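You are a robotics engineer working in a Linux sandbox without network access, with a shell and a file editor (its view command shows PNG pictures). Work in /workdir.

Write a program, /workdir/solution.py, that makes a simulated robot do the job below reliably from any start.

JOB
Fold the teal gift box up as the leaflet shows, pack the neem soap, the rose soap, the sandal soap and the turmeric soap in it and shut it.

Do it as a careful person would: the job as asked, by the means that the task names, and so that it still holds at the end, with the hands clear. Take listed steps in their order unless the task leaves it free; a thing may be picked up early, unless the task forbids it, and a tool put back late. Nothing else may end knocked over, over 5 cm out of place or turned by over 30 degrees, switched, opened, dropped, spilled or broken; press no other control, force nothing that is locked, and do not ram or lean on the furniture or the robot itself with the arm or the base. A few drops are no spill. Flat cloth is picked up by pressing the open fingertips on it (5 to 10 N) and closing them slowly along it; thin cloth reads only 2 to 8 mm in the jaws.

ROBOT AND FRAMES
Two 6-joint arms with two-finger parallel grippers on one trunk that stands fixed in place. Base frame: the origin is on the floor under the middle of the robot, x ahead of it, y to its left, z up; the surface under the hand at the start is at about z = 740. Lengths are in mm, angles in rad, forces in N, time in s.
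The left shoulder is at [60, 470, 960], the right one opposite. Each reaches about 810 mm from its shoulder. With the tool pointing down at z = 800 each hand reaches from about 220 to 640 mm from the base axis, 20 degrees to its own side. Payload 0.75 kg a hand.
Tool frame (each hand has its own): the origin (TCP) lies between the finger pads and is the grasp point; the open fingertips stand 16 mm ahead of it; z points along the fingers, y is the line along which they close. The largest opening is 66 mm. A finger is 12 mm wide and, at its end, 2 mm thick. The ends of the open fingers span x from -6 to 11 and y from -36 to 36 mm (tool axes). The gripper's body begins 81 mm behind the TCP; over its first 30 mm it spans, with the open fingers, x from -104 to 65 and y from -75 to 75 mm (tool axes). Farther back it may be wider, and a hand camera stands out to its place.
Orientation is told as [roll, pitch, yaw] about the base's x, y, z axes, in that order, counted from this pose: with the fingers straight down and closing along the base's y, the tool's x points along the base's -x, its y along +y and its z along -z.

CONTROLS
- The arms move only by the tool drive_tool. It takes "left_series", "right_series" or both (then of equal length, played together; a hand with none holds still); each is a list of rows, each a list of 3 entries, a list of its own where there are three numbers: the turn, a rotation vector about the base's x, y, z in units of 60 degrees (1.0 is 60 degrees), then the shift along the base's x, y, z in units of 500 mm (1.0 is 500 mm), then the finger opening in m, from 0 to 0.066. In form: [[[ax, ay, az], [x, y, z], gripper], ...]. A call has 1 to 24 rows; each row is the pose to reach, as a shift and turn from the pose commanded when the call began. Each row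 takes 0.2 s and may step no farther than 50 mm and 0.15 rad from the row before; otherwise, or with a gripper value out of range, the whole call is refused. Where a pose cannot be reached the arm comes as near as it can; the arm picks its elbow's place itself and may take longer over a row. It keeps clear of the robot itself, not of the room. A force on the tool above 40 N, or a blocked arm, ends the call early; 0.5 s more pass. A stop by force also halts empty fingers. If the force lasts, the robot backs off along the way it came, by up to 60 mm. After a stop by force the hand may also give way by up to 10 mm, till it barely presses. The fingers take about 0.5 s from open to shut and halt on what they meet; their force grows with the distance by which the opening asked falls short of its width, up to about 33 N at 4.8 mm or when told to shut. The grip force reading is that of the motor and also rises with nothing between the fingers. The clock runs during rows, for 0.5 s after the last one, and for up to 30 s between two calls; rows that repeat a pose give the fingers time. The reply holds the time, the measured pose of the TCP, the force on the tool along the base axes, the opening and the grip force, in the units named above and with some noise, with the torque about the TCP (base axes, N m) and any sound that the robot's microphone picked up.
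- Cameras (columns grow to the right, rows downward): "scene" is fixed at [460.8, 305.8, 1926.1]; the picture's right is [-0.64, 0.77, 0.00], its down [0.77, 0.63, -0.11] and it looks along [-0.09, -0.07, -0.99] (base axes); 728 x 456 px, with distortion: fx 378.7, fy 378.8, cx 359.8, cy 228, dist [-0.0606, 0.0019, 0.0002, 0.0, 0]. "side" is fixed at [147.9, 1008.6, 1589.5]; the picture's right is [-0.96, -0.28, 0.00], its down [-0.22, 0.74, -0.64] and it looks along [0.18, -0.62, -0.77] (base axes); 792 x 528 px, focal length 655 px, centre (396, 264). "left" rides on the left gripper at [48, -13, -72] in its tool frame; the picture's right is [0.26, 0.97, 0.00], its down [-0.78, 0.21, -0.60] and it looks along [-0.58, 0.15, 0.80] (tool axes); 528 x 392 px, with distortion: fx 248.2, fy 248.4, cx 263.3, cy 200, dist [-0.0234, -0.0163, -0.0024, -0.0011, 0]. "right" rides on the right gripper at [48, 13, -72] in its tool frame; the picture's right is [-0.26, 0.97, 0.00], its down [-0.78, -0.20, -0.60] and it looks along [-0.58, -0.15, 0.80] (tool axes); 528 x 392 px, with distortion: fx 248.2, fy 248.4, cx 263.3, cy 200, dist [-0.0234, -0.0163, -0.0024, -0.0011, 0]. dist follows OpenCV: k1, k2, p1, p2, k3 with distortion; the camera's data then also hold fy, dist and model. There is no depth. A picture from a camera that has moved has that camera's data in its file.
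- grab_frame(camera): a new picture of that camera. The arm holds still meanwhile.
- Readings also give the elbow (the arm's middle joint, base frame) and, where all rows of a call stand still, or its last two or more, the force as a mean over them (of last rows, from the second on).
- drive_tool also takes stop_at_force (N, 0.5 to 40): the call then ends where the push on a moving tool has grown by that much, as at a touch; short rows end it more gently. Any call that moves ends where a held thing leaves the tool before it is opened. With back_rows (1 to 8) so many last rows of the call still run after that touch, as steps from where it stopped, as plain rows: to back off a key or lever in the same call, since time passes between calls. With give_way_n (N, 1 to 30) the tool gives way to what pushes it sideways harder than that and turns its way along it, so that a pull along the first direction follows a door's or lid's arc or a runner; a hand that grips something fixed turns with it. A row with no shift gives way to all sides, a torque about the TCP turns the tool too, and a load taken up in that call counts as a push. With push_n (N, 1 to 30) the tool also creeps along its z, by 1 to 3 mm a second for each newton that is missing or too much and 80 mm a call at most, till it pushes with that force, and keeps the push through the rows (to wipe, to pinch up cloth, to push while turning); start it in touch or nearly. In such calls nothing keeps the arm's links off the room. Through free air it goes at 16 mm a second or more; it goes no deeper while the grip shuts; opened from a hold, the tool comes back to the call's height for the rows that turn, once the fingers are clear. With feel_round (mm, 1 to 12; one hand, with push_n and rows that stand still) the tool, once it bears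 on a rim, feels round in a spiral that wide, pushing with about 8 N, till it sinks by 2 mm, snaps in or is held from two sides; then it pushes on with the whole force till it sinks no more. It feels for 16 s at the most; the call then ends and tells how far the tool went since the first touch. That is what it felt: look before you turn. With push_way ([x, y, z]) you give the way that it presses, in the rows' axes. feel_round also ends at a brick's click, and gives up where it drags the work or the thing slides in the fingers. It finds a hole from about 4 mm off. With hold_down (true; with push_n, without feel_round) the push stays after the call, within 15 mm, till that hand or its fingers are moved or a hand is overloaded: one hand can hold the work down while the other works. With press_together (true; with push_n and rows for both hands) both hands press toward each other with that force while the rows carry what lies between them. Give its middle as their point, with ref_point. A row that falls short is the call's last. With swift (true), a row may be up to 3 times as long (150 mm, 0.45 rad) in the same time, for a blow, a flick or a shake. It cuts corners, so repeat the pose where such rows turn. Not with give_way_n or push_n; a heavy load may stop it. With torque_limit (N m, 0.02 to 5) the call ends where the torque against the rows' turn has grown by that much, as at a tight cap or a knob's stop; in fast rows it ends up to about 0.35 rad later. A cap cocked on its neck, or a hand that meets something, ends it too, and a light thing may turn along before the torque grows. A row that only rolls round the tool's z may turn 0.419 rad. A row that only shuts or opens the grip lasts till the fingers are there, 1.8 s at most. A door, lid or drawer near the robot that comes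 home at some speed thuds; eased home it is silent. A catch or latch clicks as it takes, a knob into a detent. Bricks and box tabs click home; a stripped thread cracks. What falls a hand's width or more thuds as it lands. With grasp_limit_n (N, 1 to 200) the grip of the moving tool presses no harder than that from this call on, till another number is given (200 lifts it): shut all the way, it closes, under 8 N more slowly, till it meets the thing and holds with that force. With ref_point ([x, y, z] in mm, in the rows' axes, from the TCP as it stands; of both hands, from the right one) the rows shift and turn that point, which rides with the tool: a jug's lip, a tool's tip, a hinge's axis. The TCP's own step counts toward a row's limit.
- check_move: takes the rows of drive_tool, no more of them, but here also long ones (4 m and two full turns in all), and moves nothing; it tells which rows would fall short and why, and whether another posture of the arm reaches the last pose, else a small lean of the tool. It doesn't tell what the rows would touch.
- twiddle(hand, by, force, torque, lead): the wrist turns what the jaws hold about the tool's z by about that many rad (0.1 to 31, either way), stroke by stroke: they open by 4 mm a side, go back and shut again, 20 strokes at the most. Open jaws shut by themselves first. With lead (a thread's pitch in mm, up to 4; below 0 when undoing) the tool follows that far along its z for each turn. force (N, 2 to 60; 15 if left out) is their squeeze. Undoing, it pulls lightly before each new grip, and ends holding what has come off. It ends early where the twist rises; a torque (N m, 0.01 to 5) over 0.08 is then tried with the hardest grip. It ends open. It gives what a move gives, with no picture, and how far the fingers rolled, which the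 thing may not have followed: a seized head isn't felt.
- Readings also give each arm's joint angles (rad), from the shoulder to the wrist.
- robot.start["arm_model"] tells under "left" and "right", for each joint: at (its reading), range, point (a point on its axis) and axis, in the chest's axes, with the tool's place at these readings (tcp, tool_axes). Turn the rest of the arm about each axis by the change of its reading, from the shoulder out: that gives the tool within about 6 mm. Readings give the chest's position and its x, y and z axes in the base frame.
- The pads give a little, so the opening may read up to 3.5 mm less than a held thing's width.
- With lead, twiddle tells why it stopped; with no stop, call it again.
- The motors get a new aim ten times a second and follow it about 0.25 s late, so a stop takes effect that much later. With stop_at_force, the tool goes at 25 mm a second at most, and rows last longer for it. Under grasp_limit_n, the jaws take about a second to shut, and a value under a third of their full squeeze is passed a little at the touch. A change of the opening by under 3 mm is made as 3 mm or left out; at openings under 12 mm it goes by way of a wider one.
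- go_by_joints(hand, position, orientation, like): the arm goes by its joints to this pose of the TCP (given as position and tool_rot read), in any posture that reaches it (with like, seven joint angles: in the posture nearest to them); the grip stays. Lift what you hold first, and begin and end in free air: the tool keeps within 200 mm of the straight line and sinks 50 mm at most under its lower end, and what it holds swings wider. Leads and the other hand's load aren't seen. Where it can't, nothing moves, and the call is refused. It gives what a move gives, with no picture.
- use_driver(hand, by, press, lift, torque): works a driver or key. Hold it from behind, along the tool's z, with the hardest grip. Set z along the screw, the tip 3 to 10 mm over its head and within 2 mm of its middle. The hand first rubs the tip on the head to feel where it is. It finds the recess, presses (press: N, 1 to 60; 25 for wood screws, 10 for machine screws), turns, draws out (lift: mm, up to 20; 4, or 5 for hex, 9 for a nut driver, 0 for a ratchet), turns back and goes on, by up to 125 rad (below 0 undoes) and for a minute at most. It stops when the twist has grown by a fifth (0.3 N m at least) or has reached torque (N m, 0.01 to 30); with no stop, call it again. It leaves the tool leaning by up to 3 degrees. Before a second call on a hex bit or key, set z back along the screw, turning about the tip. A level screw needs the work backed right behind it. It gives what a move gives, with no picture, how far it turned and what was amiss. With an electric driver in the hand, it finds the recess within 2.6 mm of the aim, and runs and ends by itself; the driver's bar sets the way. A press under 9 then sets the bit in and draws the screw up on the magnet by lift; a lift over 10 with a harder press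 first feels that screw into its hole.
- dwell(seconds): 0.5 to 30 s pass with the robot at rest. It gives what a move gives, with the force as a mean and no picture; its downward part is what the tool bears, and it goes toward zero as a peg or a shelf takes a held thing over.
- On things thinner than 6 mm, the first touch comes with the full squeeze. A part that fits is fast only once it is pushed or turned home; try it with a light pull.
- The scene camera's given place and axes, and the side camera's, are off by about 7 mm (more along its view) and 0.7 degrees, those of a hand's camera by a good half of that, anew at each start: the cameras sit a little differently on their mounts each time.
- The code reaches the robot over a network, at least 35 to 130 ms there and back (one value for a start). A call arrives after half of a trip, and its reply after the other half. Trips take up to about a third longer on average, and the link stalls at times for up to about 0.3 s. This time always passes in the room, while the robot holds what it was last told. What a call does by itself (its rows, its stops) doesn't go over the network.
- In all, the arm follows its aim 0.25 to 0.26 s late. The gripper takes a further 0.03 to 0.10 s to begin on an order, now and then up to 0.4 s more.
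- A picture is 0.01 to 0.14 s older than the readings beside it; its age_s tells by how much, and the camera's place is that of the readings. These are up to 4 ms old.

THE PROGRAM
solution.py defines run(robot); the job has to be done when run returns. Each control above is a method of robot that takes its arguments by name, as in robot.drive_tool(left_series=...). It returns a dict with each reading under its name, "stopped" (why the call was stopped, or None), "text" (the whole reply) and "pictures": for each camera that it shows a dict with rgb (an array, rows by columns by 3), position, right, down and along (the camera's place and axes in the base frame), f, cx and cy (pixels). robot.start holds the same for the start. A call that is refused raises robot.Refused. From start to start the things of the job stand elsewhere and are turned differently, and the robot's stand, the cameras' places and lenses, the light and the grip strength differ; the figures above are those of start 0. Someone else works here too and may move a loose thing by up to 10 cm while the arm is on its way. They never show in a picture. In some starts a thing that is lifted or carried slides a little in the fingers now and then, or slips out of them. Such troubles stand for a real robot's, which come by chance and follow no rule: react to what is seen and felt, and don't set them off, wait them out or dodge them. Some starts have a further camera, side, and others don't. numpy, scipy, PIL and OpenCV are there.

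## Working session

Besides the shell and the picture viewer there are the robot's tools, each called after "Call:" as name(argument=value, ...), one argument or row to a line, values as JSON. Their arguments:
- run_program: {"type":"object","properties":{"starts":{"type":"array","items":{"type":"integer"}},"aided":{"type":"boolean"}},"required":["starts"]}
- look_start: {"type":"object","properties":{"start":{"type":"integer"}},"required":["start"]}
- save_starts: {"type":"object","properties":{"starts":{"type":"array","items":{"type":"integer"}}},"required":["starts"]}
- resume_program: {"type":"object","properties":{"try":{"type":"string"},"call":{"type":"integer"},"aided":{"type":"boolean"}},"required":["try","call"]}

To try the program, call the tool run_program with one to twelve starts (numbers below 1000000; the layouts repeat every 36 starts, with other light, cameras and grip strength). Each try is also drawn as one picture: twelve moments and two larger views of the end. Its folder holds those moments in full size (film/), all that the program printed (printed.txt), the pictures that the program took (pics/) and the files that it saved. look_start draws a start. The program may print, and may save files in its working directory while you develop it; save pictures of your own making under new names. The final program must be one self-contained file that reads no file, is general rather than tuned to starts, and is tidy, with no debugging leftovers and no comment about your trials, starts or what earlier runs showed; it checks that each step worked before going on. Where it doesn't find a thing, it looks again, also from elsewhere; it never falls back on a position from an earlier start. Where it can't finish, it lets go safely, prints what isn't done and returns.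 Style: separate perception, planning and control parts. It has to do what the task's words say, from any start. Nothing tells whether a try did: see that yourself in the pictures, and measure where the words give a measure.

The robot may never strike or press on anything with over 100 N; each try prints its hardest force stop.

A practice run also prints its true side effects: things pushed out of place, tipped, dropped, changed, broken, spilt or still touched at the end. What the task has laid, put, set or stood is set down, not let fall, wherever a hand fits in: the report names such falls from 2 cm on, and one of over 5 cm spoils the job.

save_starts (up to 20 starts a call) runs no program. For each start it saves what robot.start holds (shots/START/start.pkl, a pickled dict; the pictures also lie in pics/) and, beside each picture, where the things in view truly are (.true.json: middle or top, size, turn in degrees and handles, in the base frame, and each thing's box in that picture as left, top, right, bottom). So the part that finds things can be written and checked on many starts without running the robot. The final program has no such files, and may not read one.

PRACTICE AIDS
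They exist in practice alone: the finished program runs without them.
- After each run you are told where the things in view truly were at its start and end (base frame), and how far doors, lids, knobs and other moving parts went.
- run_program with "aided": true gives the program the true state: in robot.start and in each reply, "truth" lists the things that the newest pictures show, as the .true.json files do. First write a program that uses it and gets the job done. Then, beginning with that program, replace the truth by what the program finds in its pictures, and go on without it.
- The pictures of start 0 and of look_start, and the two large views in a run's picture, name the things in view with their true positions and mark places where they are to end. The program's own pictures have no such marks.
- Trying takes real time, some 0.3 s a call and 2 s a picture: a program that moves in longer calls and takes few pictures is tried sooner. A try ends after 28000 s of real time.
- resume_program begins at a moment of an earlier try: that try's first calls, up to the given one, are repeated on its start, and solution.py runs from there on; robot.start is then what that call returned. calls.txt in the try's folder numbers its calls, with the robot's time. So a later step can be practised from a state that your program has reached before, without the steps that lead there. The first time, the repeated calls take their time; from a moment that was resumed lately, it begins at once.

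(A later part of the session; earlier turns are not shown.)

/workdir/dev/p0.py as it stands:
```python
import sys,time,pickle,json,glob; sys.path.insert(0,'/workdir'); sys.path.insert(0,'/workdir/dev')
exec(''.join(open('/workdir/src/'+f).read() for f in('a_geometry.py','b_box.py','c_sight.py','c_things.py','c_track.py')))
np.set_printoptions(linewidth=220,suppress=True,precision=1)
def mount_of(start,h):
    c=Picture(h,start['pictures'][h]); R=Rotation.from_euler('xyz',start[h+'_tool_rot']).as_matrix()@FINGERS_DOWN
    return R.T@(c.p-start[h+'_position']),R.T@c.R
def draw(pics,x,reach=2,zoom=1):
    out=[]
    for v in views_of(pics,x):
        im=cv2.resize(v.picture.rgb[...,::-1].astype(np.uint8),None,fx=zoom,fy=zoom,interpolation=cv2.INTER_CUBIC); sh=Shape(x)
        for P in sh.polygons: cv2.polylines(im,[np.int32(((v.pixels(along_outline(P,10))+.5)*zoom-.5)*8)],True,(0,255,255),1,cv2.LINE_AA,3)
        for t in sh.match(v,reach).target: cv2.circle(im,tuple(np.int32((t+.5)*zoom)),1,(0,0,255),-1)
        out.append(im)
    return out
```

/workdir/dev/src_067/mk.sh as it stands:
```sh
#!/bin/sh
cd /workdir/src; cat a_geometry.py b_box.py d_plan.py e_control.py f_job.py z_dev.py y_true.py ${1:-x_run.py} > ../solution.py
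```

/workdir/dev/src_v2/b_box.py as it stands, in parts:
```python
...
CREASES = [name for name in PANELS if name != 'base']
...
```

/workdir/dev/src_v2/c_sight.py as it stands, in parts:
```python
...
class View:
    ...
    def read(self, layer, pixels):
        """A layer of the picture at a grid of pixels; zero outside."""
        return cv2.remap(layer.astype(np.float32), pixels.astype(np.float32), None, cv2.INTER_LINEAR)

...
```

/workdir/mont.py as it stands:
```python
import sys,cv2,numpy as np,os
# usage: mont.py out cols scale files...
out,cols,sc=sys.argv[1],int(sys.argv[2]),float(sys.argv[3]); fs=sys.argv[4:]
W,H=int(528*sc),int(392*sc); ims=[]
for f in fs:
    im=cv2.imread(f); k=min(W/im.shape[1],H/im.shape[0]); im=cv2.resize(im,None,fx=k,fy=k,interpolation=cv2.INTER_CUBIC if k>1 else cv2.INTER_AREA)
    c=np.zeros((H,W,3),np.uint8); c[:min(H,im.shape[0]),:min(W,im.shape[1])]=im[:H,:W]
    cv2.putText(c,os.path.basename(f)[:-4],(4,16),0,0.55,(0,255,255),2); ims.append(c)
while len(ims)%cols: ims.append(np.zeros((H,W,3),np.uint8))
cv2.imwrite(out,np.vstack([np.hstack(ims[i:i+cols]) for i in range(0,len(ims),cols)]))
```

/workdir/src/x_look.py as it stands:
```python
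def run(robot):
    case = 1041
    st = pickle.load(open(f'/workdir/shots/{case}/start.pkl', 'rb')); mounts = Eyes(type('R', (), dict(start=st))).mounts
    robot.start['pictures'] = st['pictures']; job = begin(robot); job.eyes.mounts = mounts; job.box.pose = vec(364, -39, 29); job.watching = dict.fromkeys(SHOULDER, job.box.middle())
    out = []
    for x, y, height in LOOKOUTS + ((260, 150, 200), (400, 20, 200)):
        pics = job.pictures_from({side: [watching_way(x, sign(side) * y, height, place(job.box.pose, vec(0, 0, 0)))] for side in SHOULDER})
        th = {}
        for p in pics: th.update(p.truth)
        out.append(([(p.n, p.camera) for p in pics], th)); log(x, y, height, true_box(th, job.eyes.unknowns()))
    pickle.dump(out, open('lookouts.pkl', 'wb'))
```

```bash
cd /workdir; cat runs/113_start1041/log.txt; python3 -c "
exec(open('/workdir/dev/p0.py').read()); print(CREASES)"; sed -n '1,/folding the ears/p' runs/111_start1041/log.txt | grep "look\|cal\|errors" | cut -c1-250; ls runs/113_start1041/pics | grep png | tr '\n' ' '; python3 mont.py /tmp/m.png 4 0.75 $(ls runs/113_start1041/pics/*.png | sort -V | grep -v scene | tail -12 | awk 'NR%4==1||NR%4==2') $(ls runs/110_start1041/pics/*.png | sort -V | tail -2)
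```

```text
440 220 240 [364. -39.  29.   0.   0.   0.  -0.  -0.   0.  59.  -1.  -1.   0.  87. -11. -11.   0.]
330 130 220 [364. -39.  29.   0.   0.   0.  -0.  -0.  nan  59.  -1.  -1.   0.  87. -11. -11.   0.]
460 100 220 [364. -39.  29.   0.   0.   0.  -0.  -0.   0.  59.  -1.  -1.   0.  87. -11. -11.   0.]
260 150 200 [364. -39.  29.   0.   0.   0.  -0.  nan  nan  59.  -1.  -1.   0.  87. -11. -11.   0.]
['front wall', 'wall top', 'inner wall', 'back wall', 'lid', 'flap', 'left side', 'left front ear', 'left back ear', 'left wing', 'right side', 'right front ear', 'right back ear', 'right wing']
6 t9 cal [403 320   3] e [-5.3  1.6 -0.3] 387/0  6.0s
6 t9 cal [402 319   3] e [-6.5  0.7 -0.2] 393/0  0.8s
21 t34 cal [401 315   3] e [-7.3 -3.7 -0.4] 406/1  1.3s
21 t34 cal [406 318   3] e [-2.3 -0.4 -0. ] 861/7  1.5s
   errors [ -5.   4.  11. -12.  -8. -14.   4.   2.  -2.  -0.  -1.  -1.  16.  -3.  -4. -43.   1.  27.   1.   2.   2.  -2.  -0.   2.  -2.  -1.  -5.   2.   1.  -8.  -2.   1.  41. -28. -25.  -2.  -2.  -0.   2.   0.]
32 t76 look [406 318   3] e [-2.3 -0.5 -0.1] 398/0  0.5s
45 t98 look [335  95   4] e [0.1 3.9 0.4] 228/4  rs=-5(0) 0.5s
89 t168 cal [336  92   4] e [1.2 0.2 0.2] 393/3  rs=-5(0) 1.3s
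89 t168 cal [339  91   4] e [ 4.9 -0.2  0.4] 1045/24  rs=-5(0) 3.8s
   errors [ -4.   4.   6. -10. -13.  -6.   4.   5.  -3.  -9.   6.   5.  19.   1.  -2. -49.  -3.  24.   1.   1.  -2.  -1.   1.  -0.  -1.  -3.  -4.  -0.  -1. -13.   2.  -4.  41. -27. -29.  -1.  -2.  -2.   4.   3.]
104 t200 look [340  91   4] e [ 0.3  0.8 -0.2] 361/6  ls=4(8) lfe=1(0) lbe=-1(0) rs=-5(0) 0.8s
118 t227 look [338  91   4] e [ 0.1  0.5 -0.5] 315/9  ls=29(35) lfe=0(0) lbe=2(0) rs=-5(0) 0.9s
133 t261 look [341  76   4] e [ 0.4 -0.1 -0.5] 356/3  ls=84(72) lfe=2(0) lbe=-2(0) 1.1s
148 t295 look [342  74   4] e [ 0.4  0.2 -0.3] 335/2  ls=94(87) lfe=-10(-12) lbe=-16(-12) 1.0s
160 t318 look [369 -50  29] e [-1.5  1.1 -0.5] 340/0  rs=-5(0) 0.8s
175 t346 look [369 -49  29] e [-0.8  0.9 -0.7] 349/1  rs=-2(4) rfe=0(0) rbe=-0(0) 1.0s
189 t373 look [366 -45  29] e [-2.3  1.9 -0.7] 309/1  rs=14(18) rfe=-0(0) rbe=-2(0) 0.9s
203 t400 look [365 -40  28] e [-2.2  2.5 -0.6] 326/1  rs=31(39) rfe=2(0) rbe=2(0) 0.8s
218 t435 look [363 -34  28] e [-1.5  2.2 -0.9] 306/3  rs=82(80) rfe=-4(-1) rbe=0(-1) 0.9s
235 t480 look [360 -29  28] e [-1.7  2.7 -1.2] 308/4  lbe=-17(-12) rs=88(87) rfe=-13(-12) rbe=-13(-12) 1.1s
360_right.png 364_left.png 368_right.png 371_scene.png 372_left.png 373_right.png 376_left.png 380_right.png 383_scene.png 384_left.png 385_right.png 388_left.png 392_right.png 395_scene.png 396_left.png 397_right.png 400_left.png 404_right.png 407_scene.png 408_left.png 409_right.png 
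```

View /tmp/m.png

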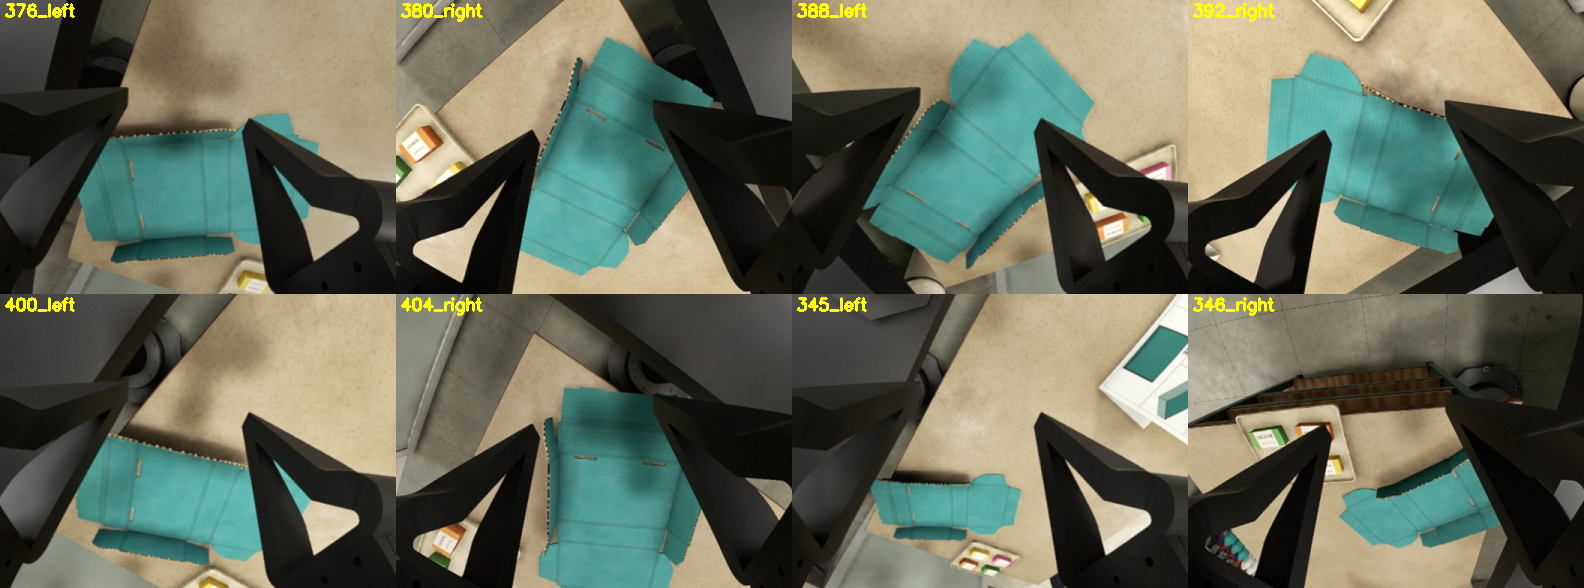

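```bash
cd /workdir; wc -l src/*.py; cat src/mk.sh
```

```text
   211 src/a_geometry.py
    72 src/b_box.py
   273 src/c_sight.py
   109 src/c_things.py
   110 src/c_track.py
   474 src/d_plan.py
   220 src/e_control.py
     2 src/ed.py
   607 src/f_job.py
    15 src/g_run.py
    77 src/mock.py
    13 src/x_ear.py
     2 src/x_ear3.py
    20 src/x_lid.py
    11 src/x_look.py
    31 src/x_prise.py
     3 src/x_res.py
     4 src/x_roll.py
     2 src/x_run.py
    27 src/x_stop.py
   145 src/z_dev.py
  2428 total
#!/bin/sh
# sh mk.sh            -> development build (x_run.py);  sh mk.sh final -> the finished program
cd /workdir/src; B="a_geometry.py b_box.py c_sight.py c_things.py c_track.py d_plan.py e_control.py f_job.py"
if [ "$1" = final ]; then cat $B g_run.py > ../solution.py; else cat $B z_dev.py ${1:-x_run.py} > ../solution.py; fi
```

```bash
cd /workdir; cat src/c_track.py
```

```text
# ---- Keeping track

CAMERAS = ('scene', 'left', 'right')
CAMERA_SPREAD = np.r_[8, 8, 8, 10, 10, 10, [4, 4, 4, 5, 5, 5, 15, 8, 8, 50, 50, 50, 3, 3, 3, 4, 4] * 2]
AIMING_STEPS = np.concatenate([UNKNOWNS[ERRORS['scene']][3:] * 8] + [UNKNOWNS[ERRORS[side]][9:12] * 40 for side in SHOULDER])
SWEEPS = {name: np.arange(-50 if name.endswith('ear') else 0, 111, 10) for name in CREASES}   # where creases are looked for


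class Box:
    def __init__(self):
        self.pose, self.angles = vec(350, 150, 0), dict.fromkeys(CREASES, 0.0)

    def height(self):
        return footprint(self.angles)[:, 2].max()

    def middle(self):
        edges = footprint(self.angles)
        return place(self.pose, (edges.min(0) + edges.max(0)) / 2)


def tool_axes(readings, side):
    return Rotation.from_euler('xyz', readings[side + '_tool_rot']).as_matrix() @ FINGERS_DOWN


def merit(fit):
    return fit.agreeing - fit.contradicted


def is_sound(fit):
    return fit.agreeing > 40 and fit.contradicted < 0.5 * fit.agreeing


class Eyes:
    """Takes the pictures, and keeps what they tell of the box and of the cameras' errors."""

    def __init__(self, robot):
        self.robot, self.box, self.errors, self.mounts = robot, Box(), np.zeros(len(CAMERA_SPREAD)), {}
        self.worked = set()   # the creases that may no longer be flat
        for side in SHOULDER:
            camera, tool = Picture(side, robot.start['pictures'][side]), tool_axes(robot.start, side)
            self.mounts[side] = tool.T @ (camera.p - robot.start[side + '_position']), tool.T @ camera.R

    def shoot(self, *cameras):
        return [Picture(camera, self.robot.grab_frame(camera=camera)['pictures'][camera], self.mounts.get(camera))
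                for camera in cameras]

    def unknowns(self, angles=()):
        return np.r_[self.box.pose, list({**self.box.angles, **dict(angles)}.values()), self.errors]

    def views(self, pictures):
        return views_of(pictures, self.unknowns())

    def flaws(self, side):
        return Flaws(side, self.unknowns()[ERRORS[side]][6:])

    def adopt(self, fit):
        """Takes a fit over if it agrees with the pictures."""
        if is_sound(fit):
            self.box.pose, self.box.angles = fit.x[POSE].copy(), dict(zip(CREASES, fit.x[ANGLES]))
            self.errors = fit.x[ANGLES.stop:]
        return is_sound(fit)

    def calibrate(self, pictures, search=False):
        """Finds the flat blank and, from its outline, how far the cameras and the joints' readings are off."""
        def refine(x):
            x = climb(lambda x: likeness(views_of(pictures, x), x), x, np.r_[POSE_STEPS / 2, AIMING_STEPS], 2)[0]
            spread = np.r_[50, 50, 10, np.zeros(len(CREASES)), CAMERA_SPREAD]
            return fit_edges(pictures, x, x * (np.arange(len(x)) < ANGLES.stop), spread, (16, 12, 8, 5, 3, 2, 2))

        starts = search_table(self.views(pictures), self.unknowns()) if search else [self.unknowns()]
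        return self.adopt(max(map(refine, starts), key=merit))

    def locate(self, pictures, guesses):
        """Finds the box, whose angles are likely to be as before but for one of the guesses."""
        views = self.views(pictures)
        loose = [name for name in CREASES if any(name in guess for guess in guesses)]
        steps = np.r_[POSE_STEPS / 4, UNKNOWNS[[ANGLE[name] for name in loose]] * 8]
        freedom = np.array([name in loose for name in CREASES])
        self.worked |= set(loose)

        def score(expected, x):
            change = np.abs(x - expected)[ANGLES]
            return likeness(views, x) - np.where(freedom, 0.8 * change, np.minimum(6 * change, 120 + 0.5 * change)).sum()

        def on_edges(x, expected):
            free = freedom | (np.abs(x - expected)[ANGLES] > 0)
            return fit_edges(pictures, x, x, np.r_[20, 20, 5, 2 + 4 * free, 0 * self.errors], (5, 3, 2, 2))

        def refine(starts):
            """The likeliest shape; or one of the guesses as it stands, where that agrees much better with the edges."""
            rough = [climb(partial(score, x), x, POSE_STEPS / 2, 2)[0] for x in starts]
            expected, (x, _) = max(((x, climb(partial(score, x), x, steps * 2, 2)) for x in rough), key=lambda pair: pair[1][1])
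            for name in sorted(filter(self.worked.__contains__, SWEEPS), key=lambda name: name not in loose):
                x = max([x, *(x + UNKNOWNS[ANGLE[name]] * (angle - x[ANGLE[name]]) for angle in SWEEPS[name])],
                        key=partial(score, expected))
            changed = np.abs(x - expected)[ANGLES] > 0
            x = climb(partial(score, expected), x, np.r_[POSE_STEPS / 8, UNKNOWNS[ANGLES][changed | freedom] * 5], 1)[0]
            likeliest = on_edges(x, expected)
            return max([likeliest, *(on_edges(x, x) for x in rough)], key=lambda fit: merit(fit) + 25 * (fit is likeliest))

        starts = [self.unknowns(guess) for guess in guesses]
        return self.adopt(refine(starts)) or self.adopt(refine([x for start in starts for x in search_table(views, start)]))

    def box_is_in_place(self, pictures):
        x = self.unknowns()
        score = partial(likeness, self.views(pictures))
        best, value = climb(score, x, POSE_STEPS / 2, 2)
        return np.abs((best - x)[POSE] / (9, 9, 4)).max() < 1 or value < score(x) + 60
```

```bash
cd /workdir; sed -n 1,420p src/f_job.py
```

```text
# ======================================================================================
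# The job
# ======================================================================================

EARS = {'right': ('right front ear', 'left front ear'), 'left': ('right back ear', 'left back ear')}
# Poses of the box that suit the stages of the work.
FOR_BLANK, FOR_RIGHT_SIDE, FOR_FRONT = vec(345, 40, 0), vec(355, -25, 25), vec(345, -30, 95)
FOR_RIGHT_WING, FOR_LEFT_WING, FOR_PACKING = vec(340, -10, 112), vec(345, -5, 72), vec(360, -35, 95)
ROLLED = {'front wall': 86, 'wall top': 72, 'inner wall': 105}
LOCKED = {'front wall': 90, 'wall top': 90, 'inner wall': 89}
SPRUNG = [{'front wall': 46, 'wall top': 60, 'inner wall': angle} for angle in (5, 25, 45)]
SHUT = {'back wall': 88, 'lid': 92, 'flap': 90, 'left wing': 90, 'right wing': 90}
RAISED = [{'back wall': 28, 'lid': 2, 'flap': 48}, {'back wall': 14, 'lid': 20, 'flap': 48}]
OPEN = {'back wall': 46, 'lid': 5, 'flap': 48}
HALF_DOWN = {**SHUT, 'back wall': 90, 'lid': 61, 'flap': 50}
AJAR = [{**SHUT, 'lid': 69, 'flap': 58}, {'back wall': 50, 'lid': 50, 'flap': 58, 'left wing': 55}]


class Bench:
    """What all steps of the job share: looking, keeping the arms out of each other's way, and moving things about."""

    def __init__(self, robot):
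        self.link, self.eyes = Link(robot), Eyes(robot)
        self.arms, self.box = self.link.arms, self.eyes.box
        self.watching = {}   # the arms that are out of the way, and the point that each one looks at
        self.pictures = self.planner = self.tray = None

    # ---- The arms

    def take(self, side, alone=True):
        """The arm for a move; the other one gets out of its way."""
        if alone and OTHER[side] not in self.watching:
            self.park(OTHER[side])
        self.watching.pop(side, None)
        return self.arms[side]

    def park(self, *sides):
        target = self.box.middle()
        for side in sides:
            if side not in self.watching or np.linalg.norm(self.watching[side] - target) > 70:
                self.arms[side].get_to(watching_way(*PARKING[side], target), max(170, self.box.height() + 20))
                self.watching[side] = target

    def attempt(self, move, *arguments):
        """Makes a move; where that is broken off, the hands let go and draw back."""
        try:
            move(*arguments)
            return True
        except Blocked:
            self.free_hands()
            return False

    def free_hands(self):
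        """The hands let go; one that holds the box down stays till the other is out of the way."""
        for side in sorted(self.arms.keys() - self.watching.keys(), key=lambda side: self.arms[side].state.push.any()):
            arm = self.arms[side]
            if arm.state.push.any():
                with suppress(Blocked):
                    self.park(OTHER[side])
                with suppress(Blocked):
                    arm.rock_off()
            arm.draw_back(min(WIDEST, arm.width() + 14), 60)

    def placed(self, ways):
        return [way.placed(self.box.pose) for way in ways]

    def hover(self, arm, way, height):
        """Brings a hand over a way, and sees that the box is still where it was."""
        arm.travel(way.placed(self.box.pose), max(height, self.box.height() + 15))
        if not self.eyes.box_is_in_place(self.eyes.shoot('scene')):
            raise Blocked('the box has been moved')

    def grip(self, arm, way, force, gap=30):
        self.hover(arm, way.opened(gap).backed(APPROACH), 70)
        arm.reach(way.opened(gap).placed(self.box.pose))
        arm.pinch(force)
        if not CARD / 2 < arm.width() < 2 * CARD:
            raise Blocked('the card is not between the fingers')

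    def hold(self, option):
        arm = self.take(option.side, alone=False)
        self.hover(arm, option.ways[0], 80)
        arm.press_flat(option.ways[0].placed(self.box.pose))
        return arm

    # ---- Looking

    def look(self, *guesses):
        """Finds the box anew, with the hands that hold nothing out of the way; from other places where that fails."""
        free = [side for side, arm in self.arms.items() if not arm.state.push.any()]
        self.park(*free)
        self.pictures = self.eyes.shoot('scene', *free)
        for pictures in self.looks(self.arms, [self.box.middle()]):
            if self.eyes.locate(pictures, guesses or [{}]):
                return
            self.free_hands()
        raise Unfinished('the box is not to be seen')

    def looks(self, sides, targets):
        """The pictures at hand; then new ones, with these hands looking at the targets from one lookout after another."""
        yield self.pictures
        for x, y, height in LOOKOUTS:
            self.pictures = self.pictures_from({side: [watching_way(x, sign(side) * y, height, target) for target in targets]
                                                for side in sides})
            yield self.pictures

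    def as_before(self, *names):
        return {name: self.box.angles[name] for name in names}

    def pictures_from(self, views):
        """Pictures of each hand from its ways, and then of all cameras with the arms out of the way."""
        pictures = []
        for side, ways in views.items():
            for way in ways:
                self.take(side).get_to(way, way.p[2] - TABLE - TIP[2])
                self.link.wait(0.5)
                pictures += self.eyes.shoot(side)
        self.park(*self.arms)
        self.link.wait(0.5)
        return pictures + self.eyes.shoot(*CAMERAS)

    def calibrate(self, views):
        for attempt in range(3):
            self.pictures = self.pictures_from(views)
            if self.eyes.calibrate(self.pictures[-len(CAMERAS):], search=attempt or not views) and self.eyes.calibrate(self.pictures):
                for side, arm in self.arms.items():
                    arm.flaws = self.eyes.flaws(side)
                return
        raise Unfinished('the flat blank is not to be seen')

    def look_for_tray(self):
        for pictures in self.looks(['right'], [vec(500, -300)]):
            self.tray, clearness = find_tray(self.eyes.views(pictures))
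            if clearness > 0.2:
                return
        raise Unfinished('the tray is not to be seen')

    # ---- Moving the box and the tray

    def ready(self, steps, usual, angles=(), also_clear_of=()):
        """An option for each of the steps; the box is moved first where that is needed."""
        trays = [self.tray, *also_clear_of]
        for ease, room in ((0.09, 4), (0.06, 0), (0.04, 0), (0.04, 0), (0.02, -5)):
            shape = {**self.box.angles, **dict(angles)}
            chosen = [self.planner.choose(options, self.box.pose, ease) for options in steps]
            if None not in chosen and self.planner.clearance(self.box.pose, shape, trays)[0] > room:
                return chosen
            by_side = max(self.box.angles['left side'], self.box.angles['right side']) > 55
            goal = self.planner.box_place(steps, shape, trays, usual if by_side else self.box.pose, turnable=by_side)
            if np.linalg.norm((goal - self.box.pose) * (1, 1, 3)) > 7:
                self.attempt(self.carry if by_side else self.slide, goal)
                self.look()
        raise Unfinished('the box cannot be brought within reach')

    def slide(self, goal):
        """Drags the flat blank under a pressing finger."""
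        options = [Option(side, [holding_way(u, v, 0, flip, 7)], None)
                   for side in SHOULDER for flip in FLIPS for u, v in ((40, 0), (40, 50), (40, -50))]
        option = max(options, key=lambda option: min(0.15, self.planner.comfort(option, [self.box.pose, goal]).min()))
        self.take(option.side)
        arm = self.hold(option)
        arm.follow([option.ways[0].placed(goal)], step=12)
        self.box.pose = goal
        arm.lift()

    def carry(self, goal):
        """Moves the box over the table by one of its sides."""
        option, path = self.planner.carrying(self.box, goal, [self.tray])
        arm = self.take(option.side)
        self.grip(arm, option.ways[0], 25)
        arm.follow([option.ways[0].placed(pose) for pose in path], step=15, spin=0.07)
        self.box.pose = path[-1]
        arm.let_go()

    def move_tray(self, goal, sideways_first=False):
        for _ in range(4):
            if np.linalg.norm((goal - self.tray)[:2]) < 18:
                return
            self.attempt(self.slide_tray, [vec(self.tray[0], *goal[1:])] * sideways_first + [goal])
            self.look()
            self.look_for_tray()
        raise Unfinished('the tray cannot be moved')

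    def slide_tray(self, stops):
        """Drags the tray under a finger that presses on its floor, between the soaps."""
        soaps = [find_soap(self.eyes.views(self.pictures), name, TRAY_FLOOR) for name in SOAP_HUES]
        offset = free_spot(self.tray, [pose for pose, clearness in soaps if clearness.max() > SOAP_SEEN])
        yaw = np.degrees(np.arctan2(*(self.tray[:2] - SHOULDER['right'][:2])[::-1]))
        ways = [tray_way(pose + offset, yaw) for a, b in zip([self.tray, *stops], stops) for pose in np.linspace(a, b, 6)]
        arm = self.take('right')
        arm.travel(ways[0], 70)
        arm.press_flat(ways[0])
        arm.follow(ways[1:], step=12)
        arm.lift()


class Job(Bench):
    """The steps of the job."""

    def __init__(self, robot):
        super().__init__(robot)
        self.home, self.turned_ears = None, set()
        self.steps = [('clearing the work place', self.get_ready), ('folding the sides up', self.fold_sides),
                      ('folding the ears in', self.fold_ears), ('locking the front wall', self.fold_front),
                      ('creasing the wings and the flap', self.fold_lid_edges), ('folding the back wall up', self.fold_back),
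                      ('packing the soaps', self.pack_soaps), ('shutting the lid', self.shut_lid),
                      ('putting the tray back', self.tidy_up), ('pressing the lid home', self.seat_lid)]

    def do(self, step):
        """Does a step, and takes it up again where an arm is held up between its moves."""
        for again in range(3):
            if again and self.planner:
                self.attempt(self.look, self.as_before(*self.eyes.worked))
            if self.attempt(step):
                return
        raise Unfinished('an arm is blocked')

    # ---- Getting ready

    def get_ready(self):
        self.calibrate({})
        self.calibrate({'right': [watching_way(x, y, height, self.box.middle())
                                  for x, y, height in ((400, -220, 200), (480, -110, 150), (290, -60, 150))]})
        self.planner = Planner(Room(self.eyes.views(self.pictures)[-len(CAMERAS)]))
        self.look_for_tray()
        self.home = self.tray.copy() if self.home is None else self.home
        flat, usual = self.box.angles, vec(*FOR_BLANK[:2], self.box.pose[2])
        sides_up = {**flat, 'left side': 90, 'right side': 90}
        boxes = [(usual, flat), (FOR_RIGHT_SIDE, flat)] + [(pose, sides_up) for pose in np.linspace(FOR_RIGHT_SIDE, FOR_FRONT, 6)]
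        self.move_tray(self.planner.tray_place(self.tray, boxes, 35, 690), sideways_first=True)
        goal = self.planner.box_place([lever_options('left side', 'left')], flat, [self.tray], usual, turnable=False)
        for _ in range(3):
            if np.linalg.norm((goal - self.box.pose)[:2]) > 30:
                self.attempt(self.slide, vec(*goal[:2], self.box.pose[2]))
                self.look()
        self.calibrate({side: calibrating_ways(side) for side in self.arms})

    # ---- Panels that lie flat

    def angle(self, name):
        return self.box.angles[name] + (self.box.angles['wall top'] if name == 'inner wall' else 0)

    def fold(self, name, side, usual, least, beyond):
        """Creases a panel beyond upright, till it stands at the least angle by itself."""
        crease = 'wall top' if name == 'inner wall' else name
        for stroke in range(14):
            if self.angle(name) >= least:
                return
            lever = self.ready([lever_options(name, side)], usual, {name: 90})[0].choice
            arm, angle = self.take(side), self.angle(name)
            if angle < (18, 11)[stroke % 2]:   # where the edge is barely off the table, both strokes get their turn
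                self.attempt(self.prise, arm, lever, angle, (-2.4, -2.9, -2.0)[stroke % 3], lever.pull + stroke // 2 % 4)
            else:
                least -= 4 * (angle > 0.85 * least)   # a further stroke would gain little
                self.attempt(self.bend, arm, lever, angle, beyond)
            ears = [ear for ear in CREASES if PANELS[ear].parent == name]
            self.look(self.as_before(crease, *ears))
        raise Unfinished(f'the {name} does not stay up')

    def land(self, arm, way):
        self.hover(arm, way, 65)
        arm.press_flat(way.placed(self.box.pose))

    def leave(self, arm, lever, behind, tilt):
        """Frees the panel while the heel still holds the card; rocks the heel off it, for it may have dug in; and rises."""
        arm.state = arm.state._replace(gap=arm.width())
        arm.follow(self.placed([lever.way(behind, tilt, WIDEST, press=9)]), jaw=8)
        arm.follow(self.placed([lever.way(behind, share * tilt, WIDEST, height)
                                for share, height in ((1, 0), (0.75, 0), (0.5, 0), (0.5, 3), (0.5, 25), (0.3, 60))]), step=20)

    def prise(self, arm, lever, angle, tilt, pull):
        """Pinches a flat panel lightly between heel and edge, the toe on the table, and tips it up."""
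        behind, tilt = lever.close, tilt * (angle < 4)
        span = lever.depth + behind
        self.land(arm, lever.way(behind, 0, span + 4))
        arm.follow(self.placed([lever.way(behind, tilt, span + 4)] * 2 + [lever.way(behind, tilt, span).opened(span - 10)] * 4),
                   grasp_limit_n=lever.squeeze)
        if arm.width() < span - 8.5:   # the toe has slipped over the edge
            return self.leave(arm, lever, behind, 0)
        arm.follow(self.placed(lever.prising(behind, tilt, arm.width(), pull)))
        self.link.wait(4)
        self.leave(arm, lever, behind, 47)

    def bend(self, arm, lever, angle, goal):
        behind = min(0.78 * lever.depth, WIDEST - 5 - lever.depth * cos(angle))
        self.land(arm, lever.way(behind, 0, WIDEST - 1))
        for ways, force in zip(lever.bending(behind, angle, goal), (7, 12, 16)):
            arm.follow(self.placed(ways), jaw=4, grasp_limit_n=force)
            if arm.width() > arm.state.gap + 4:   # the panel's edge has jammed on the toe
                break
        self.link.wait(9 if goal > 120 else 6)   # card takes its set slowly
        self.leave(arm, lever, behind, lever.TILT)

    def fold_sides(self):
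        self.fold('left side', 'left', self.box.pose, 85, 153)
        self.fold('right side', 'right', FOR_RIGHT_SIDE, 85, 153)

    def fold_lid_edges(self):
        self.fold('right wing', 'left', FOR_RIGHT_WING, 90, 160)
        self.fold('left wing', 'left', FOR_LEFT_WING, 40, 88)
        self.fold('flap', 'left', FOR_LEFT_WING, 40, 88)

    # ---- The ears

    def fold_ears(self):
        """An ear whose turn was broken off is turned anew: it springs back too far, and would jam the wall beside it."""
        holds = {'right': holding_options('left', 185, 20, 9), 'left': holding_options('right', -145, -25, 9)}
        for tries in range(9):
            todo = {side: [name for name in names if self.box.angles[name] < 74 or (name not in self.turned_ears and tries < 6)]
                    for side, names in EARS.items()}
            steps = {side: [holds[side]] + [ear_options(name, self.box.angles, side) for name in names]
                     for side, names in todo.items() if names}
            if not steps:
                return
            side = next(iter(steps))
            hold, *options = self.ready(sum(steps.values(), []), FOR_FRONT)
            if not self.attempt(self.turn_ears, hold, dict(zip(todo[side], options))):
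                self.look(self.as_before(*todo[side]))
        raise Unfinished('the ears do not stay in')

    def turn_ears(self, hold, options):
        self.take(hold.side)
        holder = self.hold(hold)
        for name, option in options.items():
            arm, start = self.take(option.side, alone=False), self.box.angles[name]
            there, back = (ear_ways(name, self.box.angles, option.choice, np.linspace(a, b, int(abs(b - a) / 8) + 2), upright)
                           for a, b, upright in ((start, 152, False), (152, 92, True)))
            self.grip(arm, there[0], 14, 38)
            arm.follow(self.placed(there[1:]), spin=0.145)
            self.link.wait(3)
            self.turned_ears.add(name)
            arm.follow(self.placed(back[1:]), spin=0.145)
            arm.let_go()
            self.look({name: 86, **self.as_before(PANELS[name].parent)})
        holder.lift()

    # ---- The front wall

    def front_is_locked(self):
        return self.box.angles['front wall'] > 77 and self.angle('inner wall') > 145

    def fold_front(self):
        self.fold('inner wall', 'right', FOR_FRONT, 52, 115)
        for again in range(6):
            is_lying = self.box.angles['front wall'] < 16
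            hold, rolling, seating, *raising = self.ready(front_steps(self.box.angles)[:3 + is_lying], FOR_FRONT)
            if again or self.box.angles['front wall'] < 72:
                self.attempt(self.roll_front, hold, rolling.choice, raising)
                self.look(ROLLED, *SPRUNG, self.as_before(*LOCKED))
            for tries in range(3):
                if self.box.angles['front wall'] < 72:
                    break
                is_home = self.attempt(self.lock_front, rolling.choice, seating.ways[0]) or tries == 2
                self.look(LOCKED, *SPRUNG)
                if is_home and self.front_is_locked() and self.link.clicks >= (1 if again else 2):
                    return
        raise Unfinished('the inner wall does not lock')

    def roll_front(self, hold, roller, raising):
        """Stands the front wall up and rolls the inner wall over it, till its tabs stand on the base."""
        self.take(hold.side)
        holder = self.hold(hold)
        for option in raising * 3:
            if self.box.angles['front wall'] < 16:
                self.raise_wall(self.take('right', alone=False), option.choice)
        arm, wall = self.take('right', alone=False), self.box.angles['front wall']
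        self.hover(arm, roller.behind_wall(wall), 100)
        arm.reach(roller.behind_wall(wall).placed(self.box.pose))
        arm.follow(self.placed(roller.standing(wall)), step=10)
        arm.follow(self.placed(roller.tucking()), jaw=3, step=4, spin=0.06, grasp_limit_n=200)
        arm.follow(self.placed([roller.astride(24, 3, -10)._replace(push=-6 * UP)]), step=3)
        arm.relax()
        for pull in (4, 14):   # where the tabs scrape hard on the base, the arm helps the inner finger
            if arm.width() > 15:
                arm.follow([arm.aim().shifted(turn(UP, self.box.pose[2]) @ X * -pull).opened(0)] * 3)
        arm.follow([arm.measured().opened(0)])
        arm.slide_down(10)
        arm.let_go(max(30, arm.width() + 14), 80)
        self.park('right')
        holder.rock_off()
        holder.lift()

    def raise_wall(self, arm, flip):
        up, back = wall_raising_ways(self.box.angles, flip)
        self.grip(arm, up[0], 20)
        arm.follow(self.placed(up[1:]))
        self.link.wait(2)
        arm.follow(self.placed(back))
        arm.let_go(32)
        self.look({'front wall': 21}, {'front wall': 10})

    def lock_front(self, roller, seating):
        """Squeezes both walls together, slides the fingers down them till the tabs click in, and presses them home."""
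        arm, astride = self.take('right'), roller.way(-10, 12, 0, 26)
        self.hover(arm, astride, 75)
        arm.reach(astride.placed(self.box.pose))
        arm.pinch(200)
        arm.slide_down(15)
        arm.let_go(26, 70)
        arm.travel(seating.placed(self.box.pose), 70)
        arm.press(seating.placed(self.box.pose))
        arm.lift(40)

    # ---- The back wall

    def lid_angle(self):
        """The lid's angle to the table: 180 when it is shut."""
        return self.box.angles['back wall'] + self.box.angles['lid']

    def fold_back(self):
        for _ in range(6):
            is_lying = self.box.angles['back wall'] < 17
            chosen = self.ready(back_steps(self.box.angles)[:2 + is_lying] + soap_steps() + lid_steps(), FOR_PACKING)
            if is_lying:
                self.attempt(self.raise_lid, chosen[0], chosen[2].choice)
                self.look(*RAISED, self.as_before(*OPEN))
            else:
                was_upright = self.attempt(self.stand_lid_up, chosen[0])
```

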